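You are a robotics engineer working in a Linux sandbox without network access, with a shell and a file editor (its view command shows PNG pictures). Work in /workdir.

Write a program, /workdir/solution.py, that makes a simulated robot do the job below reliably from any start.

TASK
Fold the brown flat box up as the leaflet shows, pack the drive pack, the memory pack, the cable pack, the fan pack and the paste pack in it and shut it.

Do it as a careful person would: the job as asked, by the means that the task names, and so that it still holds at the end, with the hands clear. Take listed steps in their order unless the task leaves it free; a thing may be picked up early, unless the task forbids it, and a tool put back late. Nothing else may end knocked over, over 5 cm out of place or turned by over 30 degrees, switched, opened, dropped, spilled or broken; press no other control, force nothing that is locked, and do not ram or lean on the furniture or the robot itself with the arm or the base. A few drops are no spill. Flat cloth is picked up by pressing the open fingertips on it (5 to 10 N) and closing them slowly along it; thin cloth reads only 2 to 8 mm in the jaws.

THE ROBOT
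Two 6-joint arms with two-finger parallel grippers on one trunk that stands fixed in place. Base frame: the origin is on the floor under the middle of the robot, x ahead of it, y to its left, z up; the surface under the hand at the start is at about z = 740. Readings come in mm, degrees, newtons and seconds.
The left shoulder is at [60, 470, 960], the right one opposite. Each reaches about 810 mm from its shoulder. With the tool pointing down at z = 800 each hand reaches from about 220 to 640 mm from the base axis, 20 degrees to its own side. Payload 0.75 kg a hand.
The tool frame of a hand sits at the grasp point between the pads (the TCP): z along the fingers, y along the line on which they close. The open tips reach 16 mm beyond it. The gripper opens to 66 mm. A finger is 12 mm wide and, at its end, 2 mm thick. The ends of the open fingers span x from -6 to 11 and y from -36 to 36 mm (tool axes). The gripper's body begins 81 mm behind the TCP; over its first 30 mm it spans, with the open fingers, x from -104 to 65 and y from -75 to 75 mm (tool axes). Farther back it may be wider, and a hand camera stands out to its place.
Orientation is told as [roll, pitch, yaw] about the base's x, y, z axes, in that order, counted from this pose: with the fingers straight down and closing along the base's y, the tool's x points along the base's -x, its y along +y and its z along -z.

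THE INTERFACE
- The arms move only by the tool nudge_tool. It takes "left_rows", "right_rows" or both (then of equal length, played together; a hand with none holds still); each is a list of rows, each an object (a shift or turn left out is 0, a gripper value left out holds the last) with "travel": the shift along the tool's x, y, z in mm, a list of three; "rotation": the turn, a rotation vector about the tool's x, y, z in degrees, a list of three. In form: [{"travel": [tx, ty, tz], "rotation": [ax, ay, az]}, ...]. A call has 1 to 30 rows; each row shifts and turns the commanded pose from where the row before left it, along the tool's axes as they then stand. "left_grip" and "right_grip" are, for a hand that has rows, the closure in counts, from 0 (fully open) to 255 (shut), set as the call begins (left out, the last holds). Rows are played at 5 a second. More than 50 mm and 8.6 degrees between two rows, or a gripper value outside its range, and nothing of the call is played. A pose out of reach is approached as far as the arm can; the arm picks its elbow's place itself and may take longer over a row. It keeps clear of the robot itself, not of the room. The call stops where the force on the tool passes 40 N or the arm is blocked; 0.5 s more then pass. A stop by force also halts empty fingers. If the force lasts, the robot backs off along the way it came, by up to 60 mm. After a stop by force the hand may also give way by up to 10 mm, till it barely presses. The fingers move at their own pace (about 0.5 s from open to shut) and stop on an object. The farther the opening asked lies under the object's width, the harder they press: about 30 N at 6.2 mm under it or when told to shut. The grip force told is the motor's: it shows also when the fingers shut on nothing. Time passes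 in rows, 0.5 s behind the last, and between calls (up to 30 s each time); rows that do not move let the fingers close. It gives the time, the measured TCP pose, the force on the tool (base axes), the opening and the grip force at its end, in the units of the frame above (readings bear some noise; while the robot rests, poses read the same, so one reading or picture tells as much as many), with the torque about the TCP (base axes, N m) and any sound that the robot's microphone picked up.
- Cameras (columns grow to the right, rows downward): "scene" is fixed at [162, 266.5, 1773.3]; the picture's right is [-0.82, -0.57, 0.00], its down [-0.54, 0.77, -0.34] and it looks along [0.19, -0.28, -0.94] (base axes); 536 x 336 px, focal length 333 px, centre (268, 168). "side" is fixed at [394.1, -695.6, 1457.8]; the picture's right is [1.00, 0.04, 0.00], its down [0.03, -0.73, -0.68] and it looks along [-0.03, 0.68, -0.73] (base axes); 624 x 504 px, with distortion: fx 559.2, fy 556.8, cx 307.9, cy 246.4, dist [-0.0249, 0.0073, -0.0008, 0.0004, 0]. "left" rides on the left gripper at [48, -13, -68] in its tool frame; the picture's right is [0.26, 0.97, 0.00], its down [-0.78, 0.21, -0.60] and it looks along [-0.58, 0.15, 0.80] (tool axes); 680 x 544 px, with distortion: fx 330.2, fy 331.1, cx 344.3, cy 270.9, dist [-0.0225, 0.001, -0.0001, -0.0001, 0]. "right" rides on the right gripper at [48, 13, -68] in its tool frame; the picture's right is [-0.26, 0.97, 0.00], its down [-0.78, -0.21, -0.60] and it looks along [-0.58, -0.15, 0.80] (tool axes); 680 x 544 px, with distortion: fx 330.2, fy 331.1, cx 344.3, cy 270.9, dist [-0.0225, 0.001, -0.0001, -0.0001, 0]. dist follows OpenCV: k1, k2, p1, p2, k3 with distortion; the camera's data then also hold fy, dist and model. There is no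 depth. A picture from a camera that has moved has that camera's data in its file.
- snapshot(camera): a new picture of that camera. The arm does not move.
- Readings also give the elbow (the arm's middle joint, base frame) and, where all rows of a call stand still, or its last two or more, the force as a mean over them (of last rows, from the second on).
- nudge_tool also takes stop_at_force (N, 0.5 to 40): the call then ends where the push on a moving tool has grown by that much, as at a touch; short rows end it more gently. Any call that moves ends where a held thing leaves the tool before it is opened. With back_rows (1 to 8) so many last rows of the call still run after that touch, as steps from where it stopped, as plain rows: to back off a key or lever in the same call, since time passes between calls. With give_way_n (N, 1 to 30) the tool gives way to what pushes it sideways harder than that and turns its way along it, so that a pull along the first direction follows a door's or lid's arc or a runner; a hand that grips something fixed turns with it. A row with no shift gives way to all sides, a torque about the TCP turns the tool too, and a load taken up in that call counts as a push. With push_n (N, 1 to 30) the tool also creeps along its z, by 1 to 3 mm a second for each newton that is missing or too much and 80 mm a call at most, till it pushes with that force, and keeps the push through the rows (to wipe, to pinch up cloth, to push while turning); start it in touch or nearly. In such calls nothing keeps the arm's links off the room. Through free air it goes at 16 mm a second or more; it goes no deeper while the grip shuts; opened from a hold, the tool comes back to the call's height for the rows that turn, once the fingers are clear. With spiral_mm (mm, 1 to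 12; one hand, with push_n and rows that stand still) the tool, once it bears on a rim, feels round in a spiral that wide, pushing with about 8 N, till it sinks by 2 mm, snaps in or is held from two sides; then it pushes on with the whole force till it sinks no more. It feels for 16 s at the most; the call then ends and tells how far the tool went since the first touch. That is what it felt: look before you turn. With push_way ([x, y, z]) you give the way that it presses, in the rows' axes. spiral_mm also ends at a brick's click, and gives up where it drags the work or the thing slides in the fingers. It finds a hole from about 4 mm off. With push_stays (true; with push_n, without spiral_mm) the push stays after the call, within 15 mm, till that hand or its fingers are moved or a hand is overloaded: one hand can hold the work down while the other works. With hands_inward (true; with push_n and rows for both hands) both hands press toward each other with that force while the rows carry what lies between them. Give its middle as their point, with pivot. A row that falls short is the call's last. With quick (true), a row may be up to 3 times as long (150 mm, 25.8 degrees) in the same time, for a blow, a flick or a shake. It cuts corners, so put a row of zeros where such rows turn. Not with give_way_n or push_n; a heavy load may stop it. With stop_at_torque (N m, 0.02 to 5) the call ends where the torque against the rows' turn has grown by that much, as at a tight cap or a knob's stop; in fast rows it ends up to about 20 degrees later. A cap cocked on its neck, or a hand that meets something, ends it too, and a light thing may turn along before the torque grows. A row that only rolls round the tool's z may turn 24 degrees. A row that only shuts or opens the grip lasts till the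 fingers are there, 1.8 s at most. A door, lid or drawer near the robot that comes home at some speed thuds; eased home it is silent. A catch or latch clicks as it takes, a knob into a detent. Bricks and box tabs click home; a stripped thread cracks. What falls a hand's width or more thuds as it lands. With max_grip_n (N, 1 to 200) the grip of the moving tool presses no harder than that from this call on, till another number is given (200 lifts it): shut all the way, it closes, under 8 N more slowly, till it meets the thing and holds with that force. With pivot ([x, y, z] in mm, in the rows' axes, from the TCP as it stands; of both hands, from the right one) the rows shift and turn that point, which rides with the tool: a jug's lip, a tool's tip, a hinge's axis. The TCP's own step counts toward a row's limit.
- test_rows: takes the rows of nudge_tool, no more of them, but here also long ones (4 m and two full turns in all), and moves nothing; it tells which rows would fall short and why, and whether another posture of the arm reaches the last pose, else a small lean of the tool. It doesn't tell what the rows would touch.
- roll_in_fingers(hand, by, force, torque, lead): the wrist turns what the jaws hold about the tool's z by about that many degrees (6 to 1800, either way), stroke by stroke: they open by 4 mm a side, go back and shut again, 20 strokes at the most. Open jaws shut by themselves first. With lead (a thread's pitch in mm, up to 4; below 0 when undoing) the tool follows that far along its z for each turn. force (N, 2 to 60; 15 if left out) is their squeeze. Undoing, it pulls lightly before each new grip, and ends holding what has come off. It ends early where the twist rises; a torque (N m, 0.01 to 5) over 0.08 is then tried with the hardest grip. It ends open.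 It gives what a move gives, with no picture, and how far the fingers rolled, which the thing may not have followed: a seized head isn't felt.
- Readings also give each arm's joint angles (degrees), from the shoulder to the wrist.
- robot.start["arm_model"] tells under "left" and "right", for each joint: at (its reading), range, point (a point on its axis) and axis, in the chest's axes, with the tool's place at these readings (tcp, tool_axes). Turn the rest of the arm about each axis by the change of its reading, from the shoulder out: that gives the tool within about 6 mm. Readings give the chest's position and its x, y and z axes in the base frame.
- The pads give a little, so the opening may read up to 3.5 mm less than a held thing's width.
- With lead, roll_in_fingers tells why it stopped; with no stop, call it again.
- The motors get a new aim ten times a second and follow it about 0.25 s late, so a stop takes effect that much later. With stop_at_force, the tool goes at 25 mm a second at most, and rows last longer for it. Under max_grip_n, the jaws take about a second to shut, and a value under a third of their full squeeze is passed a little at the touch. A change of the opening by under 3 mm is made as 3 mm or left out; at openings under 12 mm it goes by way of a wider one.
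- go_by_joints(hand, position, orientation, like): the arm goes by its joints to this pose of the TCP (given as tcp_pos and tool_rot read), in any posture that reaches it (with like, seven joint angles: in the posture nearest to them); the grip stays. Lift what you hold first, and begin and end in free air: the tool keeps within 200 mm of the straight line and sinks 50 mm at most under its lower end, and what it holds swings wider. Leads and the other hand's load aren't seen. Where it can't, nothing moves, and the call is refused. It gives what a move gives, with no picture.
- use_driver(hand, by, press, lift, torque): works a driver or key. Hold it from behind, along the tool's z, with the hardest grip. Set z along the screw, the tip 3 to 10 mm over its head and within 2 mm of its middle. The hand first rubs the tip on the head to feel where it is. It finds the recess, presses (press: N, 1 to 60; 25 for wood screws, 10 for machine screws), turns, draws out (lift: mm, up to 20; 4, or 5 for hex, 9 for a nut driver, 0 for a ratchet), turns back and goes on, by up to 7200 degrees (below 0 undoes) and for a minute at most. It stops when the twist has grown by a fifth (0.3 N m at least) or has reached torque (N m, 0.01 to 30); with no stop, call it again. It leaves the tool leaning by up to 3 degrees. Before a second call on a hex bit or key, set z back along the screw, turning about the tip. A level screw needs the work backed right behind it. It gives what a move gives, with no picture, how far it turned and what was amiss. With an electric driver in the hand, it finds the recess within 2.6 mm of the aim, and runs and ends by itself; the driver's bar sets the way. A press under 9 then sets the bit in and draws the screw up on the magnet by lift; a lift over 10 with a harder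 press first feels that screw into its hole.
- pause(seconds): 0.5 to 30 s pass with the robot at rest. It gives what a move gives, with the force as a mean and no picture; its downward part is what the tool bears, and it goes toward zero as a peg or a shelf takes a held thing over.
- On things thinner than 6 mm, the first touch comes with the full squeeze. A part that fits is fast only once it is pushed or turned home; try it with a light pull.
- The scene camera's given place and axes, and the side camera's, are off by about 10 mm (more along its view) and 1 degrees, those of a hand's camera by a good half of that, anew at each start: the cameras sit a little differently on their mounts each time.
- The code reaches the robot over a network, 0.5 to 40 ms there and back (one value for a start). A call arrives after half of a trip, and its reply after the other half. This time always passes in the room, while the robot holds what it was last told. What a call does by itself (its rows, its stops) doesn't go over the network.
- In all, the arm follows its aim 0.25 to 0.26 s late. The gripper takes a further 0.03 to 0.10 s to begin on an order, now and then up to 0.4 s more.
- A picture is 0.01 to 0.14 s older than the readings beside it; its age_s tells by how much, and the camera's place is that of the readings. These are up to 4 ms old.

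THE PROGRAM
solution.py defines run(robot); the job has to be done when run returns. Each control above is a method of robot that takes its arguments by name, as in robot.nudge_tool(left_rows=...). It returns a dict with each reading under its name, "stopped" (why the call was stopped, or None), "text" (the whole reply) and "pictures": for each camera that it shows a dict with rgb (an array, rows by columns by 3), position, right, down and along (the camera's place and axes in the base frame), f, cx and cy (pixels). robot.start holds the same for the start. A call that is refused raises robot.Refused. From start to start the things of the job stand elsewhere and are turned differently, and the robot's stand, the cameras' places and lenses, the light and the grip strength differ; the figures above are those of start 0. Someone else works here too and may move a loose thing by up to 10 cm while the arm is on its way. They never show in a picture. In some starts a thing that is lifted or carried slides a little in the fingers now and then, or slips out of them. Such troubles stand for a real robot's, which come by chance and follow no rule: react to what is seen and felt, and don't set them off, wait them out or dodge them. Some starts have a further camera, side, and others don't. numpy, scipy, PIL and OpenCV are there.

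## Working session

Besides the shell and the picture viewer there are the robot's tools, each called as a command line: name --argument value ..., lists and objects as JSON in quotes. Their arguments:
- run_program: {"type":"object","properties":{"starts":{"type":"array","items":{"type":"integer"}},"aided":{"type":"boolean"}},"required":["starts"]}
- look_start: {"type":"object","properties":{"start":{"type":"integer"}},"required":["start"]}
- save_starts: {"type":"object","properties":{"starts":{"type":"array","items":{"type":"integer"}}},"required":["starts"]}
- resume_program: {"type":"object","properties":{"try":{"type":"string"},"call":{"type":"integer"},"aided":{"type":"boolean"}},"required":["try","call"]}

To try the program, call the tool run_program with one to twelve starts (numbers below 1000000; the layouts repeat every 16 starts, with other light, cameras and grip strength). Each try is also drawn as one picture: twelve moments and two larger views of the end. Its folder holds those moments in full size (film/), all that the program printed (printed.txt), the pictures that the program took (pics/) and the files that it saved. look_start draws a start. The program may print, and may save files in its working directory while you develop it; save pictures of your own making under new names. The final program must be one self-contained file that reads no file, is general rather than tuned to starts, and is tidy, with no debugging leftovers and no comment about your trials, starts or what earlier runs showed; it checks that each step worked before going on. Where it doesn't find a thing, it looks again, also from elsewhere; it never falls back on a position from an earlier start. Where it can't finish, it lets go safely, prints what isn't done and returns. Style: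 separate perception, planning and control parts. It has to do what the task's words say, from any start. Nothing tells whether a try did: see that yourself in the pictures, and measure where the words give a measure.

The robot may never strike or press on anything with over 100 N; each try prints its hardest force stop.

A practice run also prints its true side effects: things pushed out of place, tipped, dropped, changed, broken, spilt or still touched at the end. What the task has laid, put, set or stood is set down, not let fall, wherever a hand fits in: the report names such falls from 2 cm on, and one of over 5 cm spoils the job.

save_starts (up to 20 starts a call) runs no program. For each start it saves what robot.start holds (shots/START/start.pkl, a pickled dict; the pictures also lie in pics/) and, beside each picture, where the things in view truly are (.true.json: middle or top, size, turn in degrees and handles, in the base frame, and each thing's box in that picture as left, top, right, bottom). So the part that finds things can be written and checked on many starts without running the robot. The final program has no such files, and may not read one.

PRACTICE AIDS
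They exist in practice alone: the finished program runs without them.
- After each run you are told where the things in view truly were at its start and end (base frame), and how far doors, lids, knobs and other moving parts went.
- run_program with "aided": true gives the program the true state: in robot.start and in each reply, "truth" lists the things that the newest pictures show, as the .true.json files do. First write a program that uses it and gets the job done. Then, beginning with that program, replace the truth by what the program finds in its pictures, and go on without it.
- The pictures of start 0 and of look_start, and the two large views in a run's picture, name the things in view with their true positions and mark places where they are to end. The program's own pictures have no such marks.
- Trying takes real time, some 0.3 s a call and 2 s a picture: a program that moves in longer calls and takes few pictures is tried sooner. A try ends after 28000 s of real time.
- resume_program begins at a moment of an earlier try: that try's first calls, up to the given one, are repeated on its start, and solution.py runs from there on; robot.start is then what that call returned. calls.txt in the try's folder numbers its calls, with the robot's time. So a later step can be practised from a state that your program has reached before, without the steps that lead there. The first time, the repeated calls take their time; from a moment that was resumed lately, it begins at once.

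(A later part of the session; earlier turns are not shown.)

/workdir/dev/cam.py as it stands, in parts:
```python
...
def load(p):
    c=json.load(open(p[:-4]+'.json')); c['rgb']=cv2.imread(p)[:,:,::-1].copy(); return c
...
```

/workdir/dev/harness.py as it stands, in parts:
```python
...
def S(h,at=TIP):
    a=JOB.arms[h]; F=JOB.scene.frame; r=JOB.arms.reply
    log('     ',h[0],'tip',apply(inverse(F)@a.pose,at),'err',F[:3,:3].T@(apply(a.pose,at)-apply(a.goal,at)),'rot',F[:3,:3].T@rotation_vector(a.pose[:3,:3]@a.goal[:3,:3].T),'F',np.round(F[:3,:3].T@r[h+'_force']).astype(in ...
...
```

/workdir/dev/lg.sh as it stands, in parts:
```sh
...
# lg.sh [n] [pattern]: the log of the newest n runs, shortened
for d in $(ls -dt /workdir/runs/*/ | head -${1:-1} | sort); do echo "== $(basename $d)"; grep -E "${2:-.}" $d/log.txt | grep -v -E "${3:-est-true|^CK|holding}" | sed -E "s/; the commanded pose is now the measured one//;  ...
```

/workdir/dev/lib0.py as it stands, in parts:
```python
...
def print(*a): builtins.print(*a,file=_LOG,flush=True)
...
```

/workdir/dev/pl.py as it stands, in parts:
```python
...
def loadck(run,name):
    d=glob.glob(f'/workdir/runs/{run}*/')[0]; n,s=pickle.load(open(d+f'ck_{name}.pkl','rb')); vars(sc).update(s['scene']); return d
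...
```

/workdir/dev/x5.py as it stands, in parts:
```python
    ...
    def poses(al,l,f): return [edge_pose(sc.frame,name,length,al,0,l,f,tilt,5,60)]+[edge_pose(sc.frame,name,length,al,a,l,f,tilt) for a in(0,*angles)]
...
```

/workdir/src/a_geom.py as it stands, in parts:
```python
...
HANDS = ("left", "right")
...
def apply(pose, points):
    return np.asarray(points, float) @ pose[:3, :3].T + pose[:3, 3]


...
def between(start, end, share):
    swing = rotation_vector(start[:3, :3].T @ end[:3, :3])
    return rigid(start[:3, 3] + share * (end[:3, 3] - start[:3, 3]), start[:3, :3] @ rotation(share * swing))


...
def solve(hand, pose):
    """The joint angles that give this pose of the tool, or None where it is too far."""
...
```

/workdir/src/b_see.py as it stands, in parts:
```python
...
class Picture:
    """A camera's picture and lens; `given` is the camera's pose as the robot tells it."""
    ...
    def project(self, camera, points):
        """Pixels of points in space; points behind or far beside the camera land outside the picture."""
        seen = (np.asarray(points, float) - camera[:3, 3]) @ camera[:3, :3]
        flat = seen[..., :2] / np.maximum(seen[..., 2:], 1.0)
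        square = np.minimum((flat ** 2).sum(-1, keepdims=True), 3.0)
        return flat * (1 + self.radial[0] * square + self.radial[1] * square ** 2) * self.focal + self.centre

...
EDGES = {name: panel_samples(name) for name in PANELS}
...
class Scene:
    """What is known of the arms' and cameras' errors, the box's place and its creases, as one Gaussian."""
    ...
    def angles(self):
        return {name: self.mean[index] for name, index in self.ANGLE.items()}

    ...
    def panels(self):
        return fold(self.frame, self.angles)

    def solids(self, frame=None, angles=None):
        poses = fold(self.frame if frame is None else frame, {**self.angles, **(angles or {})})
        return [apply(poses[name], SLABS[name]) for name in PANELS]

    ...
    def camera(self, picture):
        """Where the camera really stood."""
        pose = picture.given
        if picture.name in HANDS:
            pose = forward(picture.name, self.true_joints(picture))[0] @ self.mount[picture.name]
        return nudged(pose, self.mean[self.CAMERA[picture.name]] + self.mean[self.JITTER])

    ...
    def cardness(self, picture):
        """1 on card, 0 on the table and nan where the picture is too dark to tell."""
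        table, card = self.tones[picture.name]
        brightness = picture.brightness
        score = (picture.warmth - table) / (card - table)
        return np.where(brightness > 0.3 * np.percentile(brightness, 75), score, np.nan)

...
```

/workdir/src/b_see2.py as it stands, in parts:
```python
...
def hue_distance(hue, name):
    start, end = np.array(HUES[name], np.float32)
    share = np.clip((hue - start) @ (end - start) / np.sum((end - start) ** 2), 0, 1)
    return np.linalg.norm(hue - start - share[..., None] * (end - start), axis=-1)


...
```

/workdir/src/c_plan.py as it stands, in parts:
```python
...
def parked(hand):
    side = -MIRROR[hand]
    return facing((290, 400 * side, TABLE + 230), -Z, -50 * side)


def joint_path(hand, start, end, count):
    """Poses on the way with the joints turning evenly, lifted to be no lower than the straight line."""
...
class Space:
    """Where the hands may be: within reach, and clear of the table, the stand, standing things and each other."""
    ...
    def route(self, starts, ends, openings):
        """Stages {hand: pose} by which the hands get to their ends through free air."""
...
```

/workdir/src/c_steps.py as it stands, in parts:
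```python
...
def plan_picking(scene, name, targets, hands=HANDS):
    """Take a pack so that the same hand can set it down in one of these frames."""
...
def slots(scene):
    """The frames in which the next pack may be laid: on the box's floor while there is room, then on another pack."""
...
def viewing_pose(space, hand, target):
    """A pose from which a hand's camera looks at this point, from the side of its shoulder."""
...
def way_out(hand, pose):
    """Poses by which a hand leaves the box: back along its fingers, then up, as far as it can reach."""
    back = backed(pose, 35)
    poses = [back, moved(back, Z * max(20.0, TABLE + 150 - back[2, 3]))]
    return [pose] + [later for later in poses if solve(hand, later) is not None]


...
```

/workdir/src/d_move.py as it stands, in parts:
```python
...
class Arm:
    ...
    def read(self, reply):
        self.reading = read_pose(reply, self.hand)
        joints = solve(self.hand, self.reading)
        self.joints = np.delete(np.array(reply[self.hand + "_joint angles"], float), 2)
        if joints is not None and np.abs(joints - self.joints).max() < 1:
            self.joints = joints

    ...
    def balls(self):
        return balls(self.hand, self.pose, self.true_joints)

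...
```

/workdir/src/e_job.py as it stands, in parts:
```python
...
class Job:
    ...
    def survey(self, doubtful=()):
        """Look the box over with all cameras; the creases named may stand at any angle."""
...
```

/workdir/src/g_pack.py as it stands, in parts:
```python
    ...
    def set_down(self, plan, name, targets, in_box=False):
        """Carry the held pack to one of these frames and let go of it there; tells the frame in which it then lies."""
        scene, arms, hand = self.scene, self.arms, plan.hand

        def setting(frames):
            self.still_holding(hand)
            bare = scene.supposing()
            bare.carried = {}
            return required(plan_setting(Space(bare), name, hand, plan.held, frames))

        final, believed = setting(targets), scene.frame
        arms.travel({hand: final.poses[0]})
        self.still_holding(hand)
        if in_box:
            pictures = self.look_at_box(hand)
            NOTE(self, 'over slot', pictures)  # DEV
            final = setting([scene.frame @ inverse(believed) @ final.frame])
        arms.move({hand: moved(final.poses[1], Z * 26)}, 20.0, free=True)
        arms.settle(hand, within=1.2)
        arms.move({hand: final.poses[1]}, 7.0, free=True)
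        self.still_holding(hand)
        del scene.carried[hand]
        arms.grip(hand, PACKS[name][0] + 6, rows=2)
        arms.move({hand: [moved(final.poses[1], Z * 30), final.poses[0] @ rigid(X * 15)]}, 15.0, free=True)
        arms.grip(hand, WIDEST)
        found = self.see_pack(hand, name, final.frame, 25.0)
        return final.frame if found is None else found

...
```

```bash
cd /workdir; for s in 17 21 22 24; do echo "== $s"; grep -E 'est-true' runs/060_start$s/log.txt | sed -E 's/\[[0-9]+\] +//; s/ est-true//; s/above/a/; s/held/h/; s/over slot/SLOT/; s/\[ */[/; s/ +/ /g; s/\.[0-9]?//g' | tr '\n' ' '; echo; done; sed -n '/\[436\]/,/\[447\]/p' runs/060_start25/log.txt | cut -c1-220; sed -n '436,447p' runs/060_start25/calls.txt | cut -c1-150; ls runs/060_start25/film
```

```text
== 17
a [-1 4 0] h [-1 3 0] a [-1 5 0] h [0 5 0] a [-1 3 0] h [-1 3 0] a [-0 0 0] h [-4 1 0] a [-1 4 1] h [-1 5 1] a [0 5 0] h [-1 5 0] a [-1 4 0] h [-0 7 0] a [-0 2 0] h [-0 -3 0] a [-1 5 0] h [-1 5 0 ] a [-1 4 -0] h [-0 3 1 ] a [-2 5 0] h [-0 3 0] a [-0 4 0] h [0 3 0] a [0 3 0] h [0 2 0] a [-1 3 0] h [-0 4 0] SLOT [-1 4 -0] SLOT [-1 3 0] SLOT [-1 2 -0] SLOT [-2 -9 -0] SLOT [-0 5 -0] a [-0 3 0] h [-0 3 0] 
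== 21
a [0 -1 0 ] h [0 -0 0] a [0 -1 0] h [0 -0 0] a [2 -0 -0] h [1 -0 -0 ] a [1 -1 0] h [2 -1 0] a [4 -1 -0] h [1 -1 -0] a [2 0 -0] h [1 0 -0] a [2 0 0] h [1 3 0] a [1 0 -0] h [0 -0 -0] a [1 -1 -0] h [1 -2 -0] a [0 0 -0] h [-0 1 -0] a [0 -0 0] h [1 -0 0] a [-1 1 -0] h [2 1 0] a [2 -0 -0] h [2 -0 0] a [5 0 0] h [4 -1 -0 ] a [1 0 -0] h [1 2 -0] SLOT [0 0 0 ] SLOT [-0 2 -0] SLOT [1 -17 -0] SLOT [1 -23 1] SLOT [0 0 0] a [-0 -0 -0] h [-0 -2 -0] 
== 22
a [-3 -2 -0] h [-3 -2 -0] a [-2 -1 -0] h [-2 -1 -0] a [-4 -4 -0] h [-3 -3 -0] a [-3 -3 -0] h [-3 -2 -0] a [-3 -3 -0] h [-2 -3 -0] a [-1 -2 -0] h [-2 -4 0] a [-3 -4 -0] h [-3 -3 -0] a [-2 -2 -0] h [-2 -2 -0] a [-3 -2 -0] h [-3 -2 -0] a [-4 -3 -0] h [-4 -3 -0] a [-4 -2 0] h [-2 -2 0] a [-2 -2 -0] h [-2 -3 -0] a [-1 -4 0] h [-2 -5 -0 ] a [-3 -2 -0] h [-3 -3 -0] SLOT [-3 -2 0 ] SLOT [-3 -3 0] SLOT [-4 -14 -0] SLOT [-3 -20 0] SLOT [-3 -3 0] a [-5 -3 0] h [-6 -5 0] 
== 24
a [-2 2 0] h [-3 3 0] a [-2 2 -0] h [-2 2 -0] a [-3 1 0] h [-2 2 0] a [-2 2 0] h [-5 3 -0] a [-1 0 -0] h [-2 1 -0] a [2 3 0] h [-1 3 -0] a [-2 1 0 ] h [-3 1 0 ] a [-0 -1 -0] h [-0 -1 -0] a [-3 2 0 ] h [-4 2 -0] a [-2 1 0] h [-1 0 0] a [-2 2 0] h [-3 3 0] a [-0 2 -0] h [-0 1 -0] a [-2 2 0] h [-3 -0 0] a [-1 0 -0] h [-3 -0 -0] SLOT [-1 3 0] SLOT [-2 -0 0] SLOT [-2 -7 0] SLOT [-6 -6 -0] SLOT [-0 1 -0] a [-3 1 -0] h [-3 0 -0] 
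[436] t=649 SURVEY true [411. -72.  -2.] was [6.1 1.9 0.6] fit [ 4.5 -0.6  0.5] flap=58 wing-=97 side-=89 ridge=84 back ear-=96 inner=95 front=90 back=37 | unseen []
CK 17 436
see drive 0.3 [414.9 448.4  87.3] true [416.0, 451.0, 748.0] 87.0 tilt 0
FAILED: the drive pack isn't where it was
[438] failed (411, -72, 741, -2, 0) fwall=90 -wing=97 flap=58 walltop=84
[447] t=661 SURVEY true [ 426. -148.   27.] was [-10.5  75.4 -28.5] fit [ 4.3 -0.1 -0. ] flap=60 wing-=97 wing+=101 side-=89 back ear-=96 ridge=84 back=38 inner=95 | unseen []
436 649.2 s snapshot
437 652.3 s nudge_tool
438 652.3 s snapshot
439 653.2 s nudge_tool
440 655.0 s nudge_tool
441 656.7 s nudge_tool
442 657.5 s go_by_joints
443 658.2 s go_by_joints
444 661.2 s nudge_tool
445 661.2 s snapshot
446 661.3 s snapshot
447 661.3 s snapshot
00_0s.png
01_59s.png
02_105s.png
03_207s.png
04_295s.png
05_425s.png
06_518s.png
07_583s.png
08_649s.png
09_801s.png
10_866s.png
11_946s.png
```

```bash
cd /workdir; cat dev/pl.py | cut -c1-260; ls runs/060_start25/ck_1[78]*
```

```text
import sys,pickle,glob,os
os.chdir('/tmp'); exec(''.join(open(f).read() for f in sorted(glob.glob('/workdir/src/[a-y]_*.py'))))
np.set_printoptions(precision=0,suppress=True,linewidth=200)
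st=pickle.load(open('/workdir/shots/5/start.pkl','rb')); sc=Scene(st)
import json,time
def truth(k):
    D={}
    for f in glob.glob(f'/workdir/shots/{k}/pics/*.true.json'):
        d=json.load(open(f)); d=d if isinstance(d,list) else [v for v in d.values() if isinstance(v,list)][0]
        D.update({x['name']:x for x in d})
    return D
def why(space,hand,pose,opening=66):
    j=solve(hand,pose)
    if j is None: return 'far'
    own=balls(hand,pose,j,opening); m={'jnt%d'%np.minimum(j-JOINT_RANGE[0],JOINT_RANGE[1]-j).argmin():2*min((j-JOINT_RANGE[0]).min(),(JOINT_RANGE[1]-j).min()),'str':.8*(j[2]-STRETCHED),
      'tab':3*((own[FINGERS:,2]-own[FINGERS:,3]).min()-TABLE-4),'stand':(np.maximum(own[:,0]-PLATFORM_X,own[:,2]-PLATFORM_Z)-own[:,3]).min()-16}
    if space.things is not None: d=space.things.query(own[:,:3])[0]-own[:,3]; m['thing%d'%d.argmin()]=2*(d.min()-3)
    k=min(m,key=m.get); return '%s %.0f'%(k,m[k])
def show(p,space=None):
    if p is None: print(None); return
    space=space or Space(sc)
    for q in (p,getattr(p,'hold',None)):
        if q is not None: print(' ',q.hand,'room %.0f pen %.0f'%(q.room,q.penalty),vars(q.scoop) if hasattr(q,'scoop') else '','lean %.0f'%math.degrees(math.acos(-q.poses[0][2,2])),[why(space,q.hand,x,q.opening) for x in q.poses])
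def loadck(run,name):
    d=glob.glob(f'/workdir/runs/{run}*/')[0]; n,s=pickle.load(open(d+f'ck_{name}.pkl','rb')); vars(sc).update(s['scene']); return d
def pic(f):
    d=json.load(open(f[:-4]+'.json')); d['rgb']=cv2.imread(f)[...,::-1]; return Picture(os.path.basename(f)[:-4].split('_')[1],d)
def rect(p,frame,u,v,z,k=6,grid=10):
    U,V=np.meshgrid(np.arange(*u,1/k),np.arange(v[1],v[0],-1/k)); px=p.project(sc.camera(p),apply(frame,np.stack([U,V,np.full(U.shape,z)],-1))).astype(np.float32)
    im=cv2.remap(p.rgb[...,::-1].copy(),px[...,0],px[...,1],cv2.INTER_CUBIC); im=(255*(np.clip(im,0,255)/255)**.6).astype(np.uint8)
    for a in range(int(np.ceil(u[0]/grid))*grid,int(u[1]),grid): x=int((a-u[0])*k); cv2.line(im,(x,0),(x,8),(0,255,255)); cv2.putText(im,str(a),(x-10,20),0,.35,(0,255,255))
    for a in range(int(np.ceil(v[0]/grid))*grid,int(v[1]),grid): y=int((v[1]-a)*k); cv2.line(im,(0,y),(8,y),(0,255,255)); cv2.putText(im,str(a),(10,y+4),0,.35,(0,255,255))
    return im
runs/060_start25/ck_17.pkl
```

```bash
cd /workdir; cat > /tmp/a.py <<'E'
exec(open('/workdir/dev/pl.py').read())
d=loadck('060_start25','17'); S=pickle.load(open(d+'ck_17.pkl','rb'))[1]
print(sc.place,{k:round(v) for k,v in sc.angles.items()})
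g={h:S['arm'][h]['goal'] for h in HANDS}
plan=plan_picking(sc,'drive',slots(sc)); print(plan.hand,plan.poses[0][:3,3])
sp=Space(sc)
def trace(starts,ends):
    st=sp.route(starts,ends,{h:66 for h in HANDS}); here=dict(starts); print('stages',len(st))
    for s in st:
        for h,p in s.items():
            pts=[here[h]]+joint_path(h,here[h],p,4); o=[]
            for a,b in zip(pts,pts[1:]):
                for k in (0,.25,.5,.75):
                    q=between(a,b,k); own=balls(h,q,solve(h,q)); dd=sp.things.query(own[:,:3])[0]-own[:,3]; o.append(round(dd.min()))
            print(h,here[h][:3,3],p[:3,3],o); here[h]=p
    return here
h=trace(g,{'left':plan.poses[0],'right':parked('right')})
w={x:way_out(x,h[x])[-1] for x in HANDS}
trace(w,{x:viewing_pose(sp,x,apply(sc.frame,(0,0,0))) for x in HANDS})
E
python3 /tmp/a.py
```

```text
[415. -73.  -2.] {'front': 90, 'ridge': 84, 'inner': 95, 'back': 35, 'lid': 2, 'flap': 58, 'side+': 91, 'front ear+': 89, 'back ear+': 95, 'wing+': 103, 'side-': 89, 'front ear-': 87, 'back ear-': 96, 'wing-': 97}
left [401. 451. 859.]
stages 1
left [293. 218. 921.] [401. 451. 859.] [55, 52, 51, 55, 66, 72, 81, 92, 105, 114, 110, 107, 105, 100, 94, 87]
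right [318. -77. 921.] [ 293. -397.  986.] [114, 120, 125, 133, 139, 145, 154, 165, 178, 190, 203, 217, 220, 216, 213, 212]
stages 1
left [378. 446. 906.] [312.  85. 921.] [127, 132, 138, 139, 130, 113, 98, 81, 62, 41, 19, -2, 11, 4, 15, 29]
right [ 293. -397. 1041.] [ 290. -213.  921.] [267, 260, 254, 248, 243, 237, 233, 229, 218, 205, 192, 179, 167, 156, 145, 135]
```

```bash
cd /workdir; cat > dev/sv.py <<'E'
exec(open('/workdir/dev/pl.py').read())
def load(f):
    D=pickle.load(open(f,'rb')); s=Scene.__new__(Scene); vars(s).update(D['scene'])
    pics=[Picture(c,{**d,'rgb':cv2.imdecode(d['rgb'],1)}) for c,d in D['pics']]
    return D,s,pics
def overlay(s,p,others=(),w=640,crop=False):
    im=(255*(np.clip(p.rgb[...,::-1],0,255)/255)**.7).astype(np.uint8).copy(); k=1; o=np.zeros(2)
    if p.name=='scene' or crop:
        px=p.project(s.camera(p),np.vstack(s.solids())); lo=np.clip(px.min(0)-15,0,p.size-20).astype(int); hi=np.clip(px.max(0)+15,lo+20,p.size).astype(int)
        im=im[lo[1]:hi[1],lo[0]:hi[0]]; o=lo
    k=min(w/im.shape[1],w*.8/im.shape[0]); im=cv2.resize(im,None,fx=k,fy=k,interpolation=cv2.INTER_CUBIC)
    for t,col in [(s,(0,255,255))]+[(x,(255,0,255)) for x in others]:
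        cam=t.camera(p)
        for n,pose in t.panels.items():
            pts=apply(pose,EDGES[n][0]+Z*1.5); ok=(pts-cam[:3,3])@cam[:3,2]>30
            for x in ((p.project(cam,pts[ok])-o+.5)*k-.5).astype(int): cv2.circle(im,tuple(map(int,x)),1 if w>500 else 0,col,-1)
    out=np.zeros((int(w*.8),w,3),np.uint8); out[:im.shape[0],:im.shape[1]]=im[:out.shape[0],:w]; return out
def sheet(ims,f,cols=3):
    ims=ims+[ims[0]*0]*(-len(ims)%cols); cv2.imwrite(f,np.vstack([np.hstack(ims[i:i+cols]) for i in range(0,len(ims),cols)]))
E
cat > /tmp/a.py <<'E'
exec(open('/workdir/dev/sv.py').read())
fs=sorted(glob.glob('/workdir/runs/060_start21/d_*over.pkl'))[-3:-1]+sorted(glob.glob('/workdir/runs/060_start22/d_*over.pkl'))[-2:]
ims=[]
for f in fs:
    D,s,p=load(f); print(f[-16:],round(s.angles['back']),D['angles'].get('back')); ims.append(overlay(s,p[0]))
sheet(ims,'/workdir/v/a.png',2)
E
python3 /tmp/a.py
```

```text
/d_0562_over.pkl 34 34.7
/d_0581_over.pkl 34 34.4
/d_0570_over.pkl 35 34.6
/d_0591_over.pkl 35 None
```

View /workdir/v/a.png

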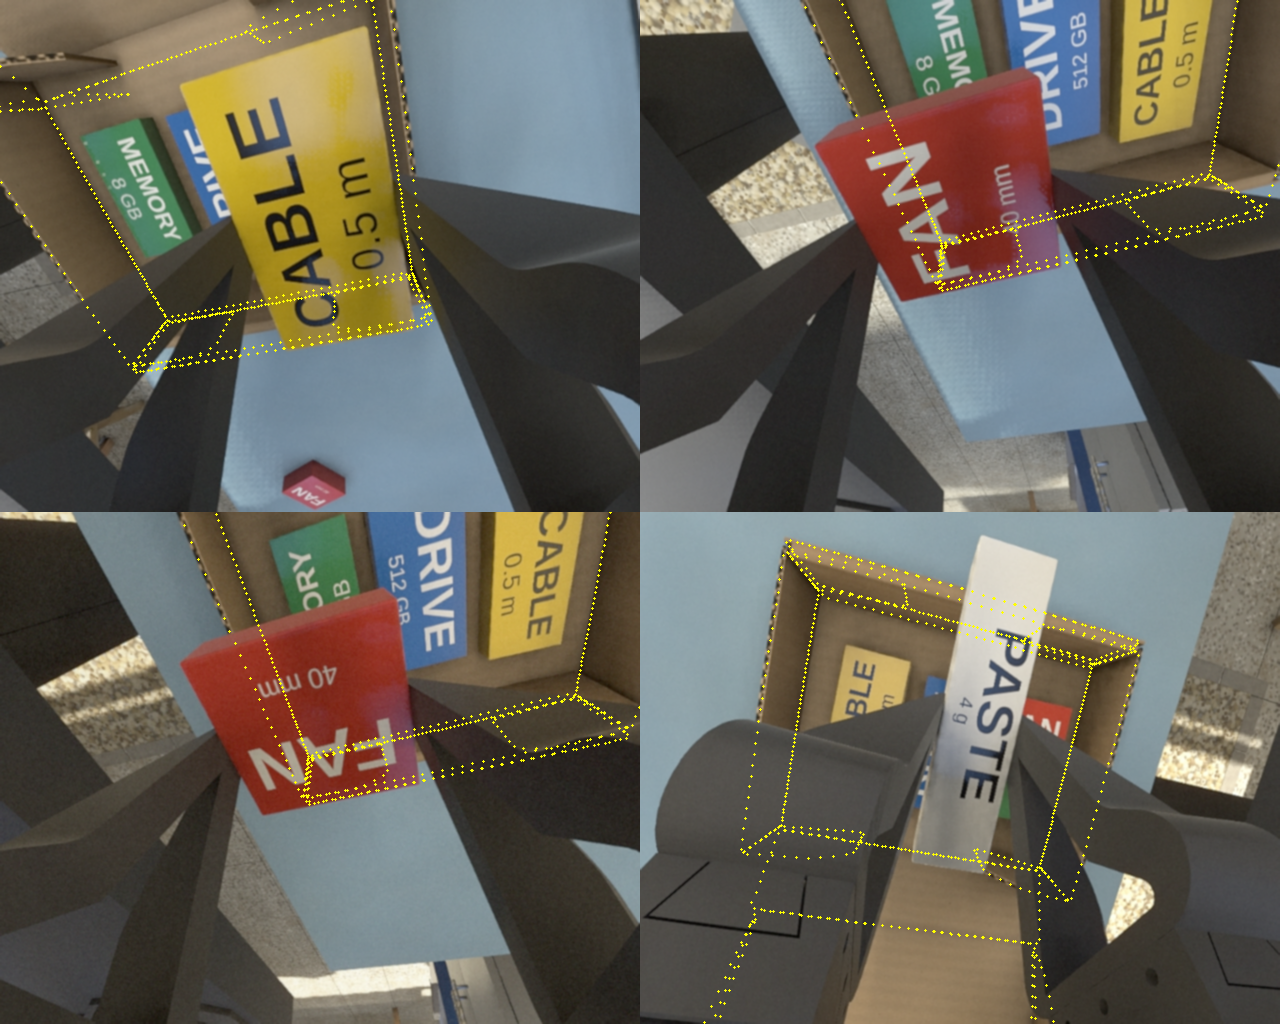

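```bash
cd /workdir; cat > /tmp/a.py <<'E'
exec(open('/workdir/dev/sv.py').read())
fs=sorted(glob.glob('/workdir/runs/060_start22/d_*survey.pkl'))
ims=[]
for f in [fs[i] for i in (3,6,8,12)]:
    D,s,p=load(f); print(f[-16:],D['doubtful'],{k:round(v) for k,v in D['angles'].items() if abs(v)>1})
    for q in p:
        im=overlay(s,q,w=500,crop=True); ims.append(im)
sheet(ims,'/workdir/v/a.png',3)
E
python3 /tmp/a.py
```

```text
_0158_survey.pkl ('side-',) {'back ear-': -31, 'front ear-': -31, 'side-': 90, 'front ear+': -17}
_0208_survey.pkl ('front ear-',) {'back ear-': -28, 'front ear-': 84, 'side-': 87}
_0247_survey.pkl ('back ear-',) {'front ear-': 84, 'back ear-': 98, 'side-': 87}
_0354_survey.pkl ('wing+',) {'side-': 89, 'back ear-': 98, 'front ear-': 90, 'ridge': 80, 'flap': 58, 'inner': 99, 'front': 90}
```

View /workdir/v/a.png

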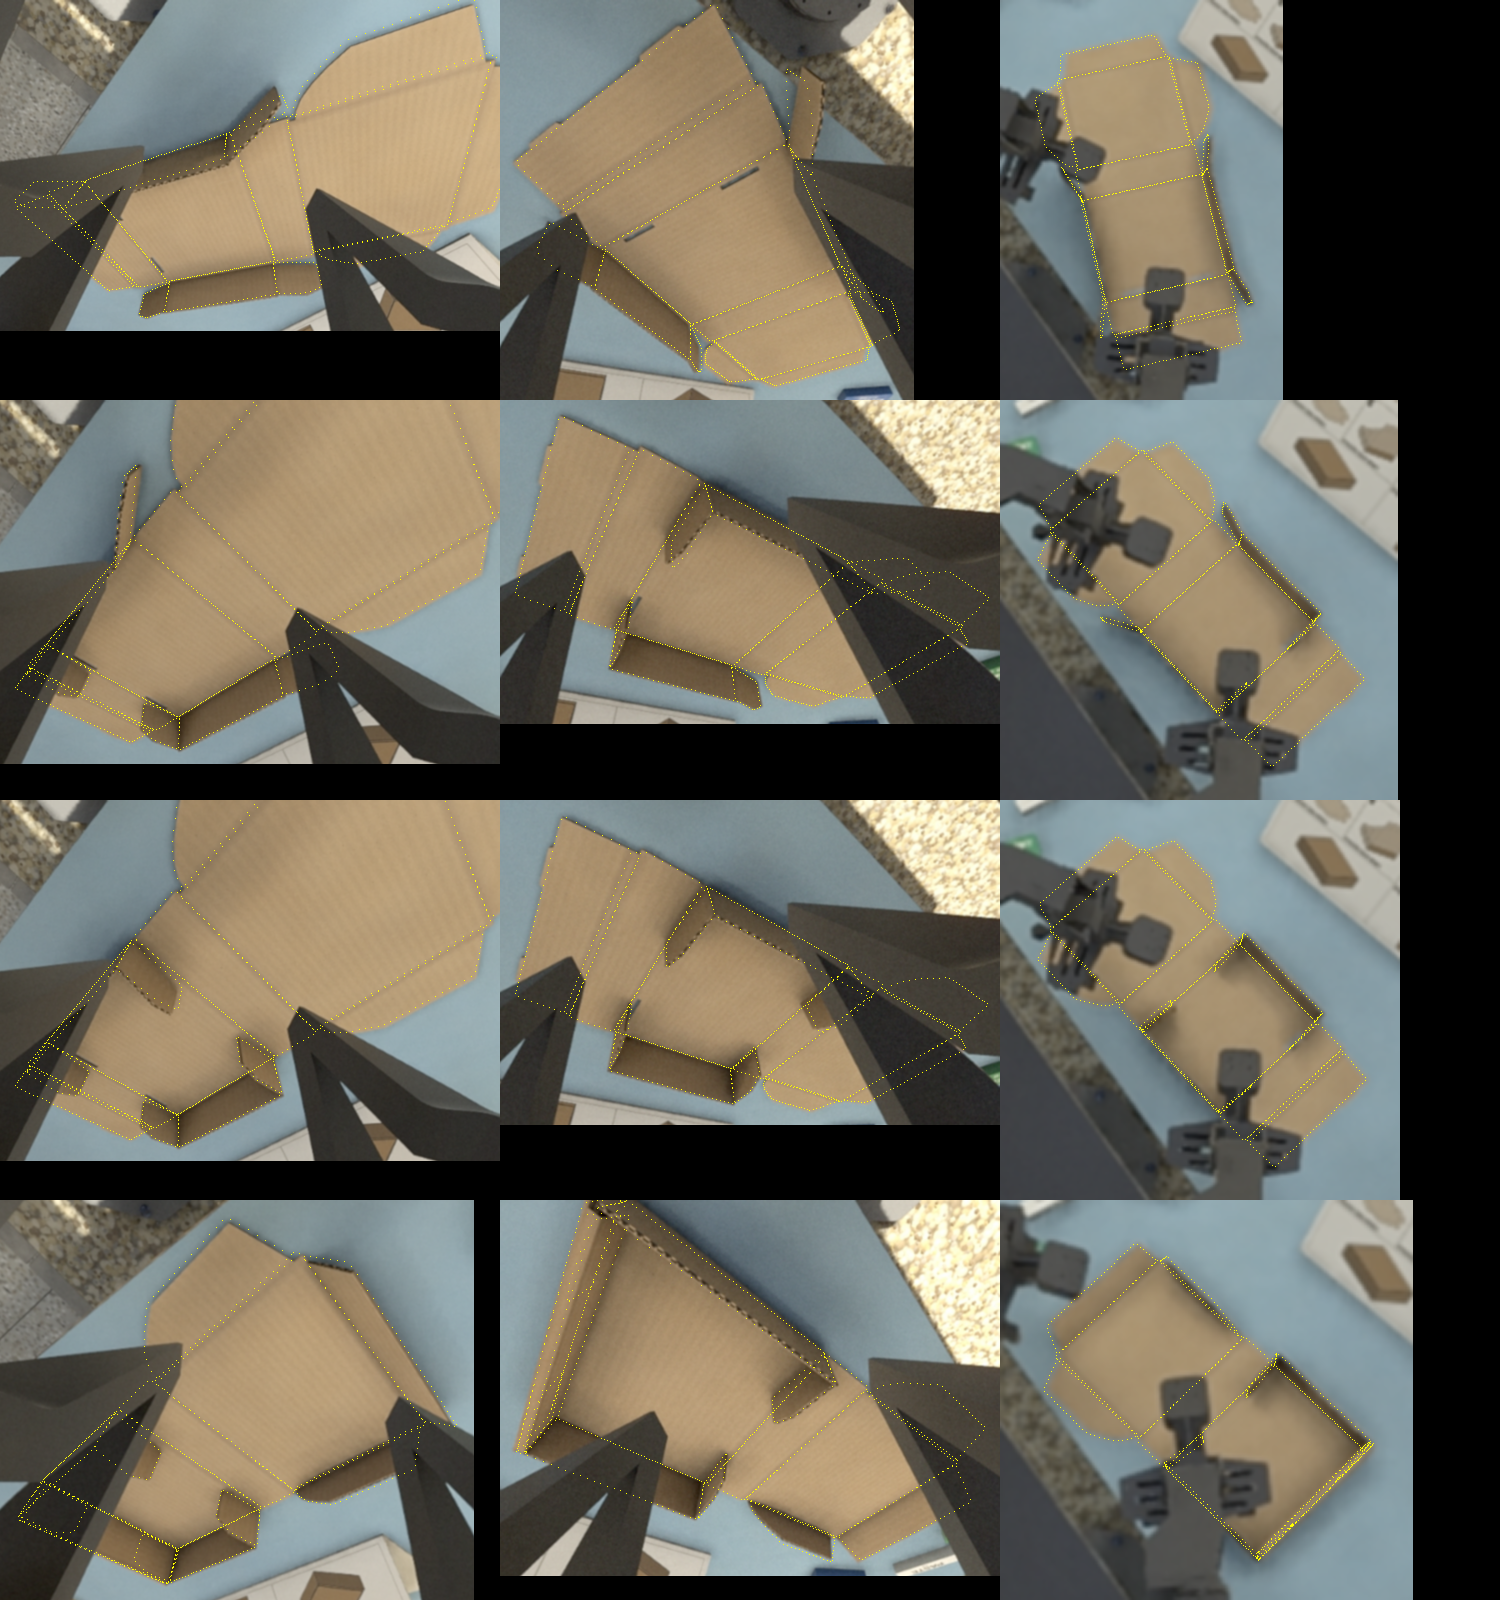

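```bash
cd /workdir; cat > /tmp/a.py <<'E'
exec(open('/workdir/dev/sv.py').read())
ims=[]
for st_ in (16,17,19,21,24,25):
    fs=sorted(glob.glob(f'/workdir/runs/060_start{st_}/d_*survey.pkl'))
    D,s,p=load(fs[-3]); print(st_,{k:np.round(v,2).tolist() for k,v in s.tones.items()})
    q=p[1]; c=s.cardness(q)
    hue=q.hue-s.table_hue[q.name]; off=hue_distance(hue,'card')
    col=np.zeros(c.shape+(3,),np.uint8); cc=np.nan_to_num(c,nan=-9)
    for lo,hi,k in ((-8,-.3,(255,0,255)),(-.3,.25,(255,100,0)),(.25,.38,(255,255,0)),(.38,.62,(128,128,128)),(.62,.78,(0,255,255)),(.78,1.3,(0,120,200)),(1.3,1.7,(0,60,140)),(1.7,99,(0,0,255))): col[(cc>lo)&(cc<=hi)]=k
    ims+=[cv2.resize((255*(q.rgb[...,::-1]/255)**.7).astype(np.uint8),(380,304)),cv2.resize(col,(380,304),interpolation=cv2.INTER_AREA)]
sheet(ims,'/workdir/v/a.png',4)
E
python3 /tmp/a.py
```

```text
16 {'scene': [-0.14000000059604645, 0.12999999523162842], 'left': [-0.12999999523162842, 0.12999999523162842], 'right': [-0.10999999940395355, 0.15000000596046448]}
17 {'scene': [-0.15000000596046448, 0.10999999940395355], 'left': [-0.11999999731779099, 0.15000000596046448], 'right': [-0.14000000059604645, 0.11999999731779099]}
19 {'scene': [-0.10999999940395355, 0.15000000596046448], 'left': [-0.07999999821186066, 0.18000000715255737], 'right': [-0.09000000357627869, 0.18000000715255737]}
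21 {'scene': [-0.11999999731779099, 0.15000000596046448], 'left': [-0.12999999523162842, 0.14000000059604645], 'right': [-0.11999999731779099, 0.15000000596046448]}
24 {'scene': [-0.10999999940395355, 0.1599999964237213], 'left': [-0.11999999731779099, 0.14000000059604645], 'right': [-0.11999999731779099, 0.14000000059604645]}
25 {'scene': [-0.10999999940395355, 0.1599999964237213], 'left': [-0.07999999821186066, 0.1899999976158142], 'right': [-0.09000000357627869, 0.18000000715255737]}
```

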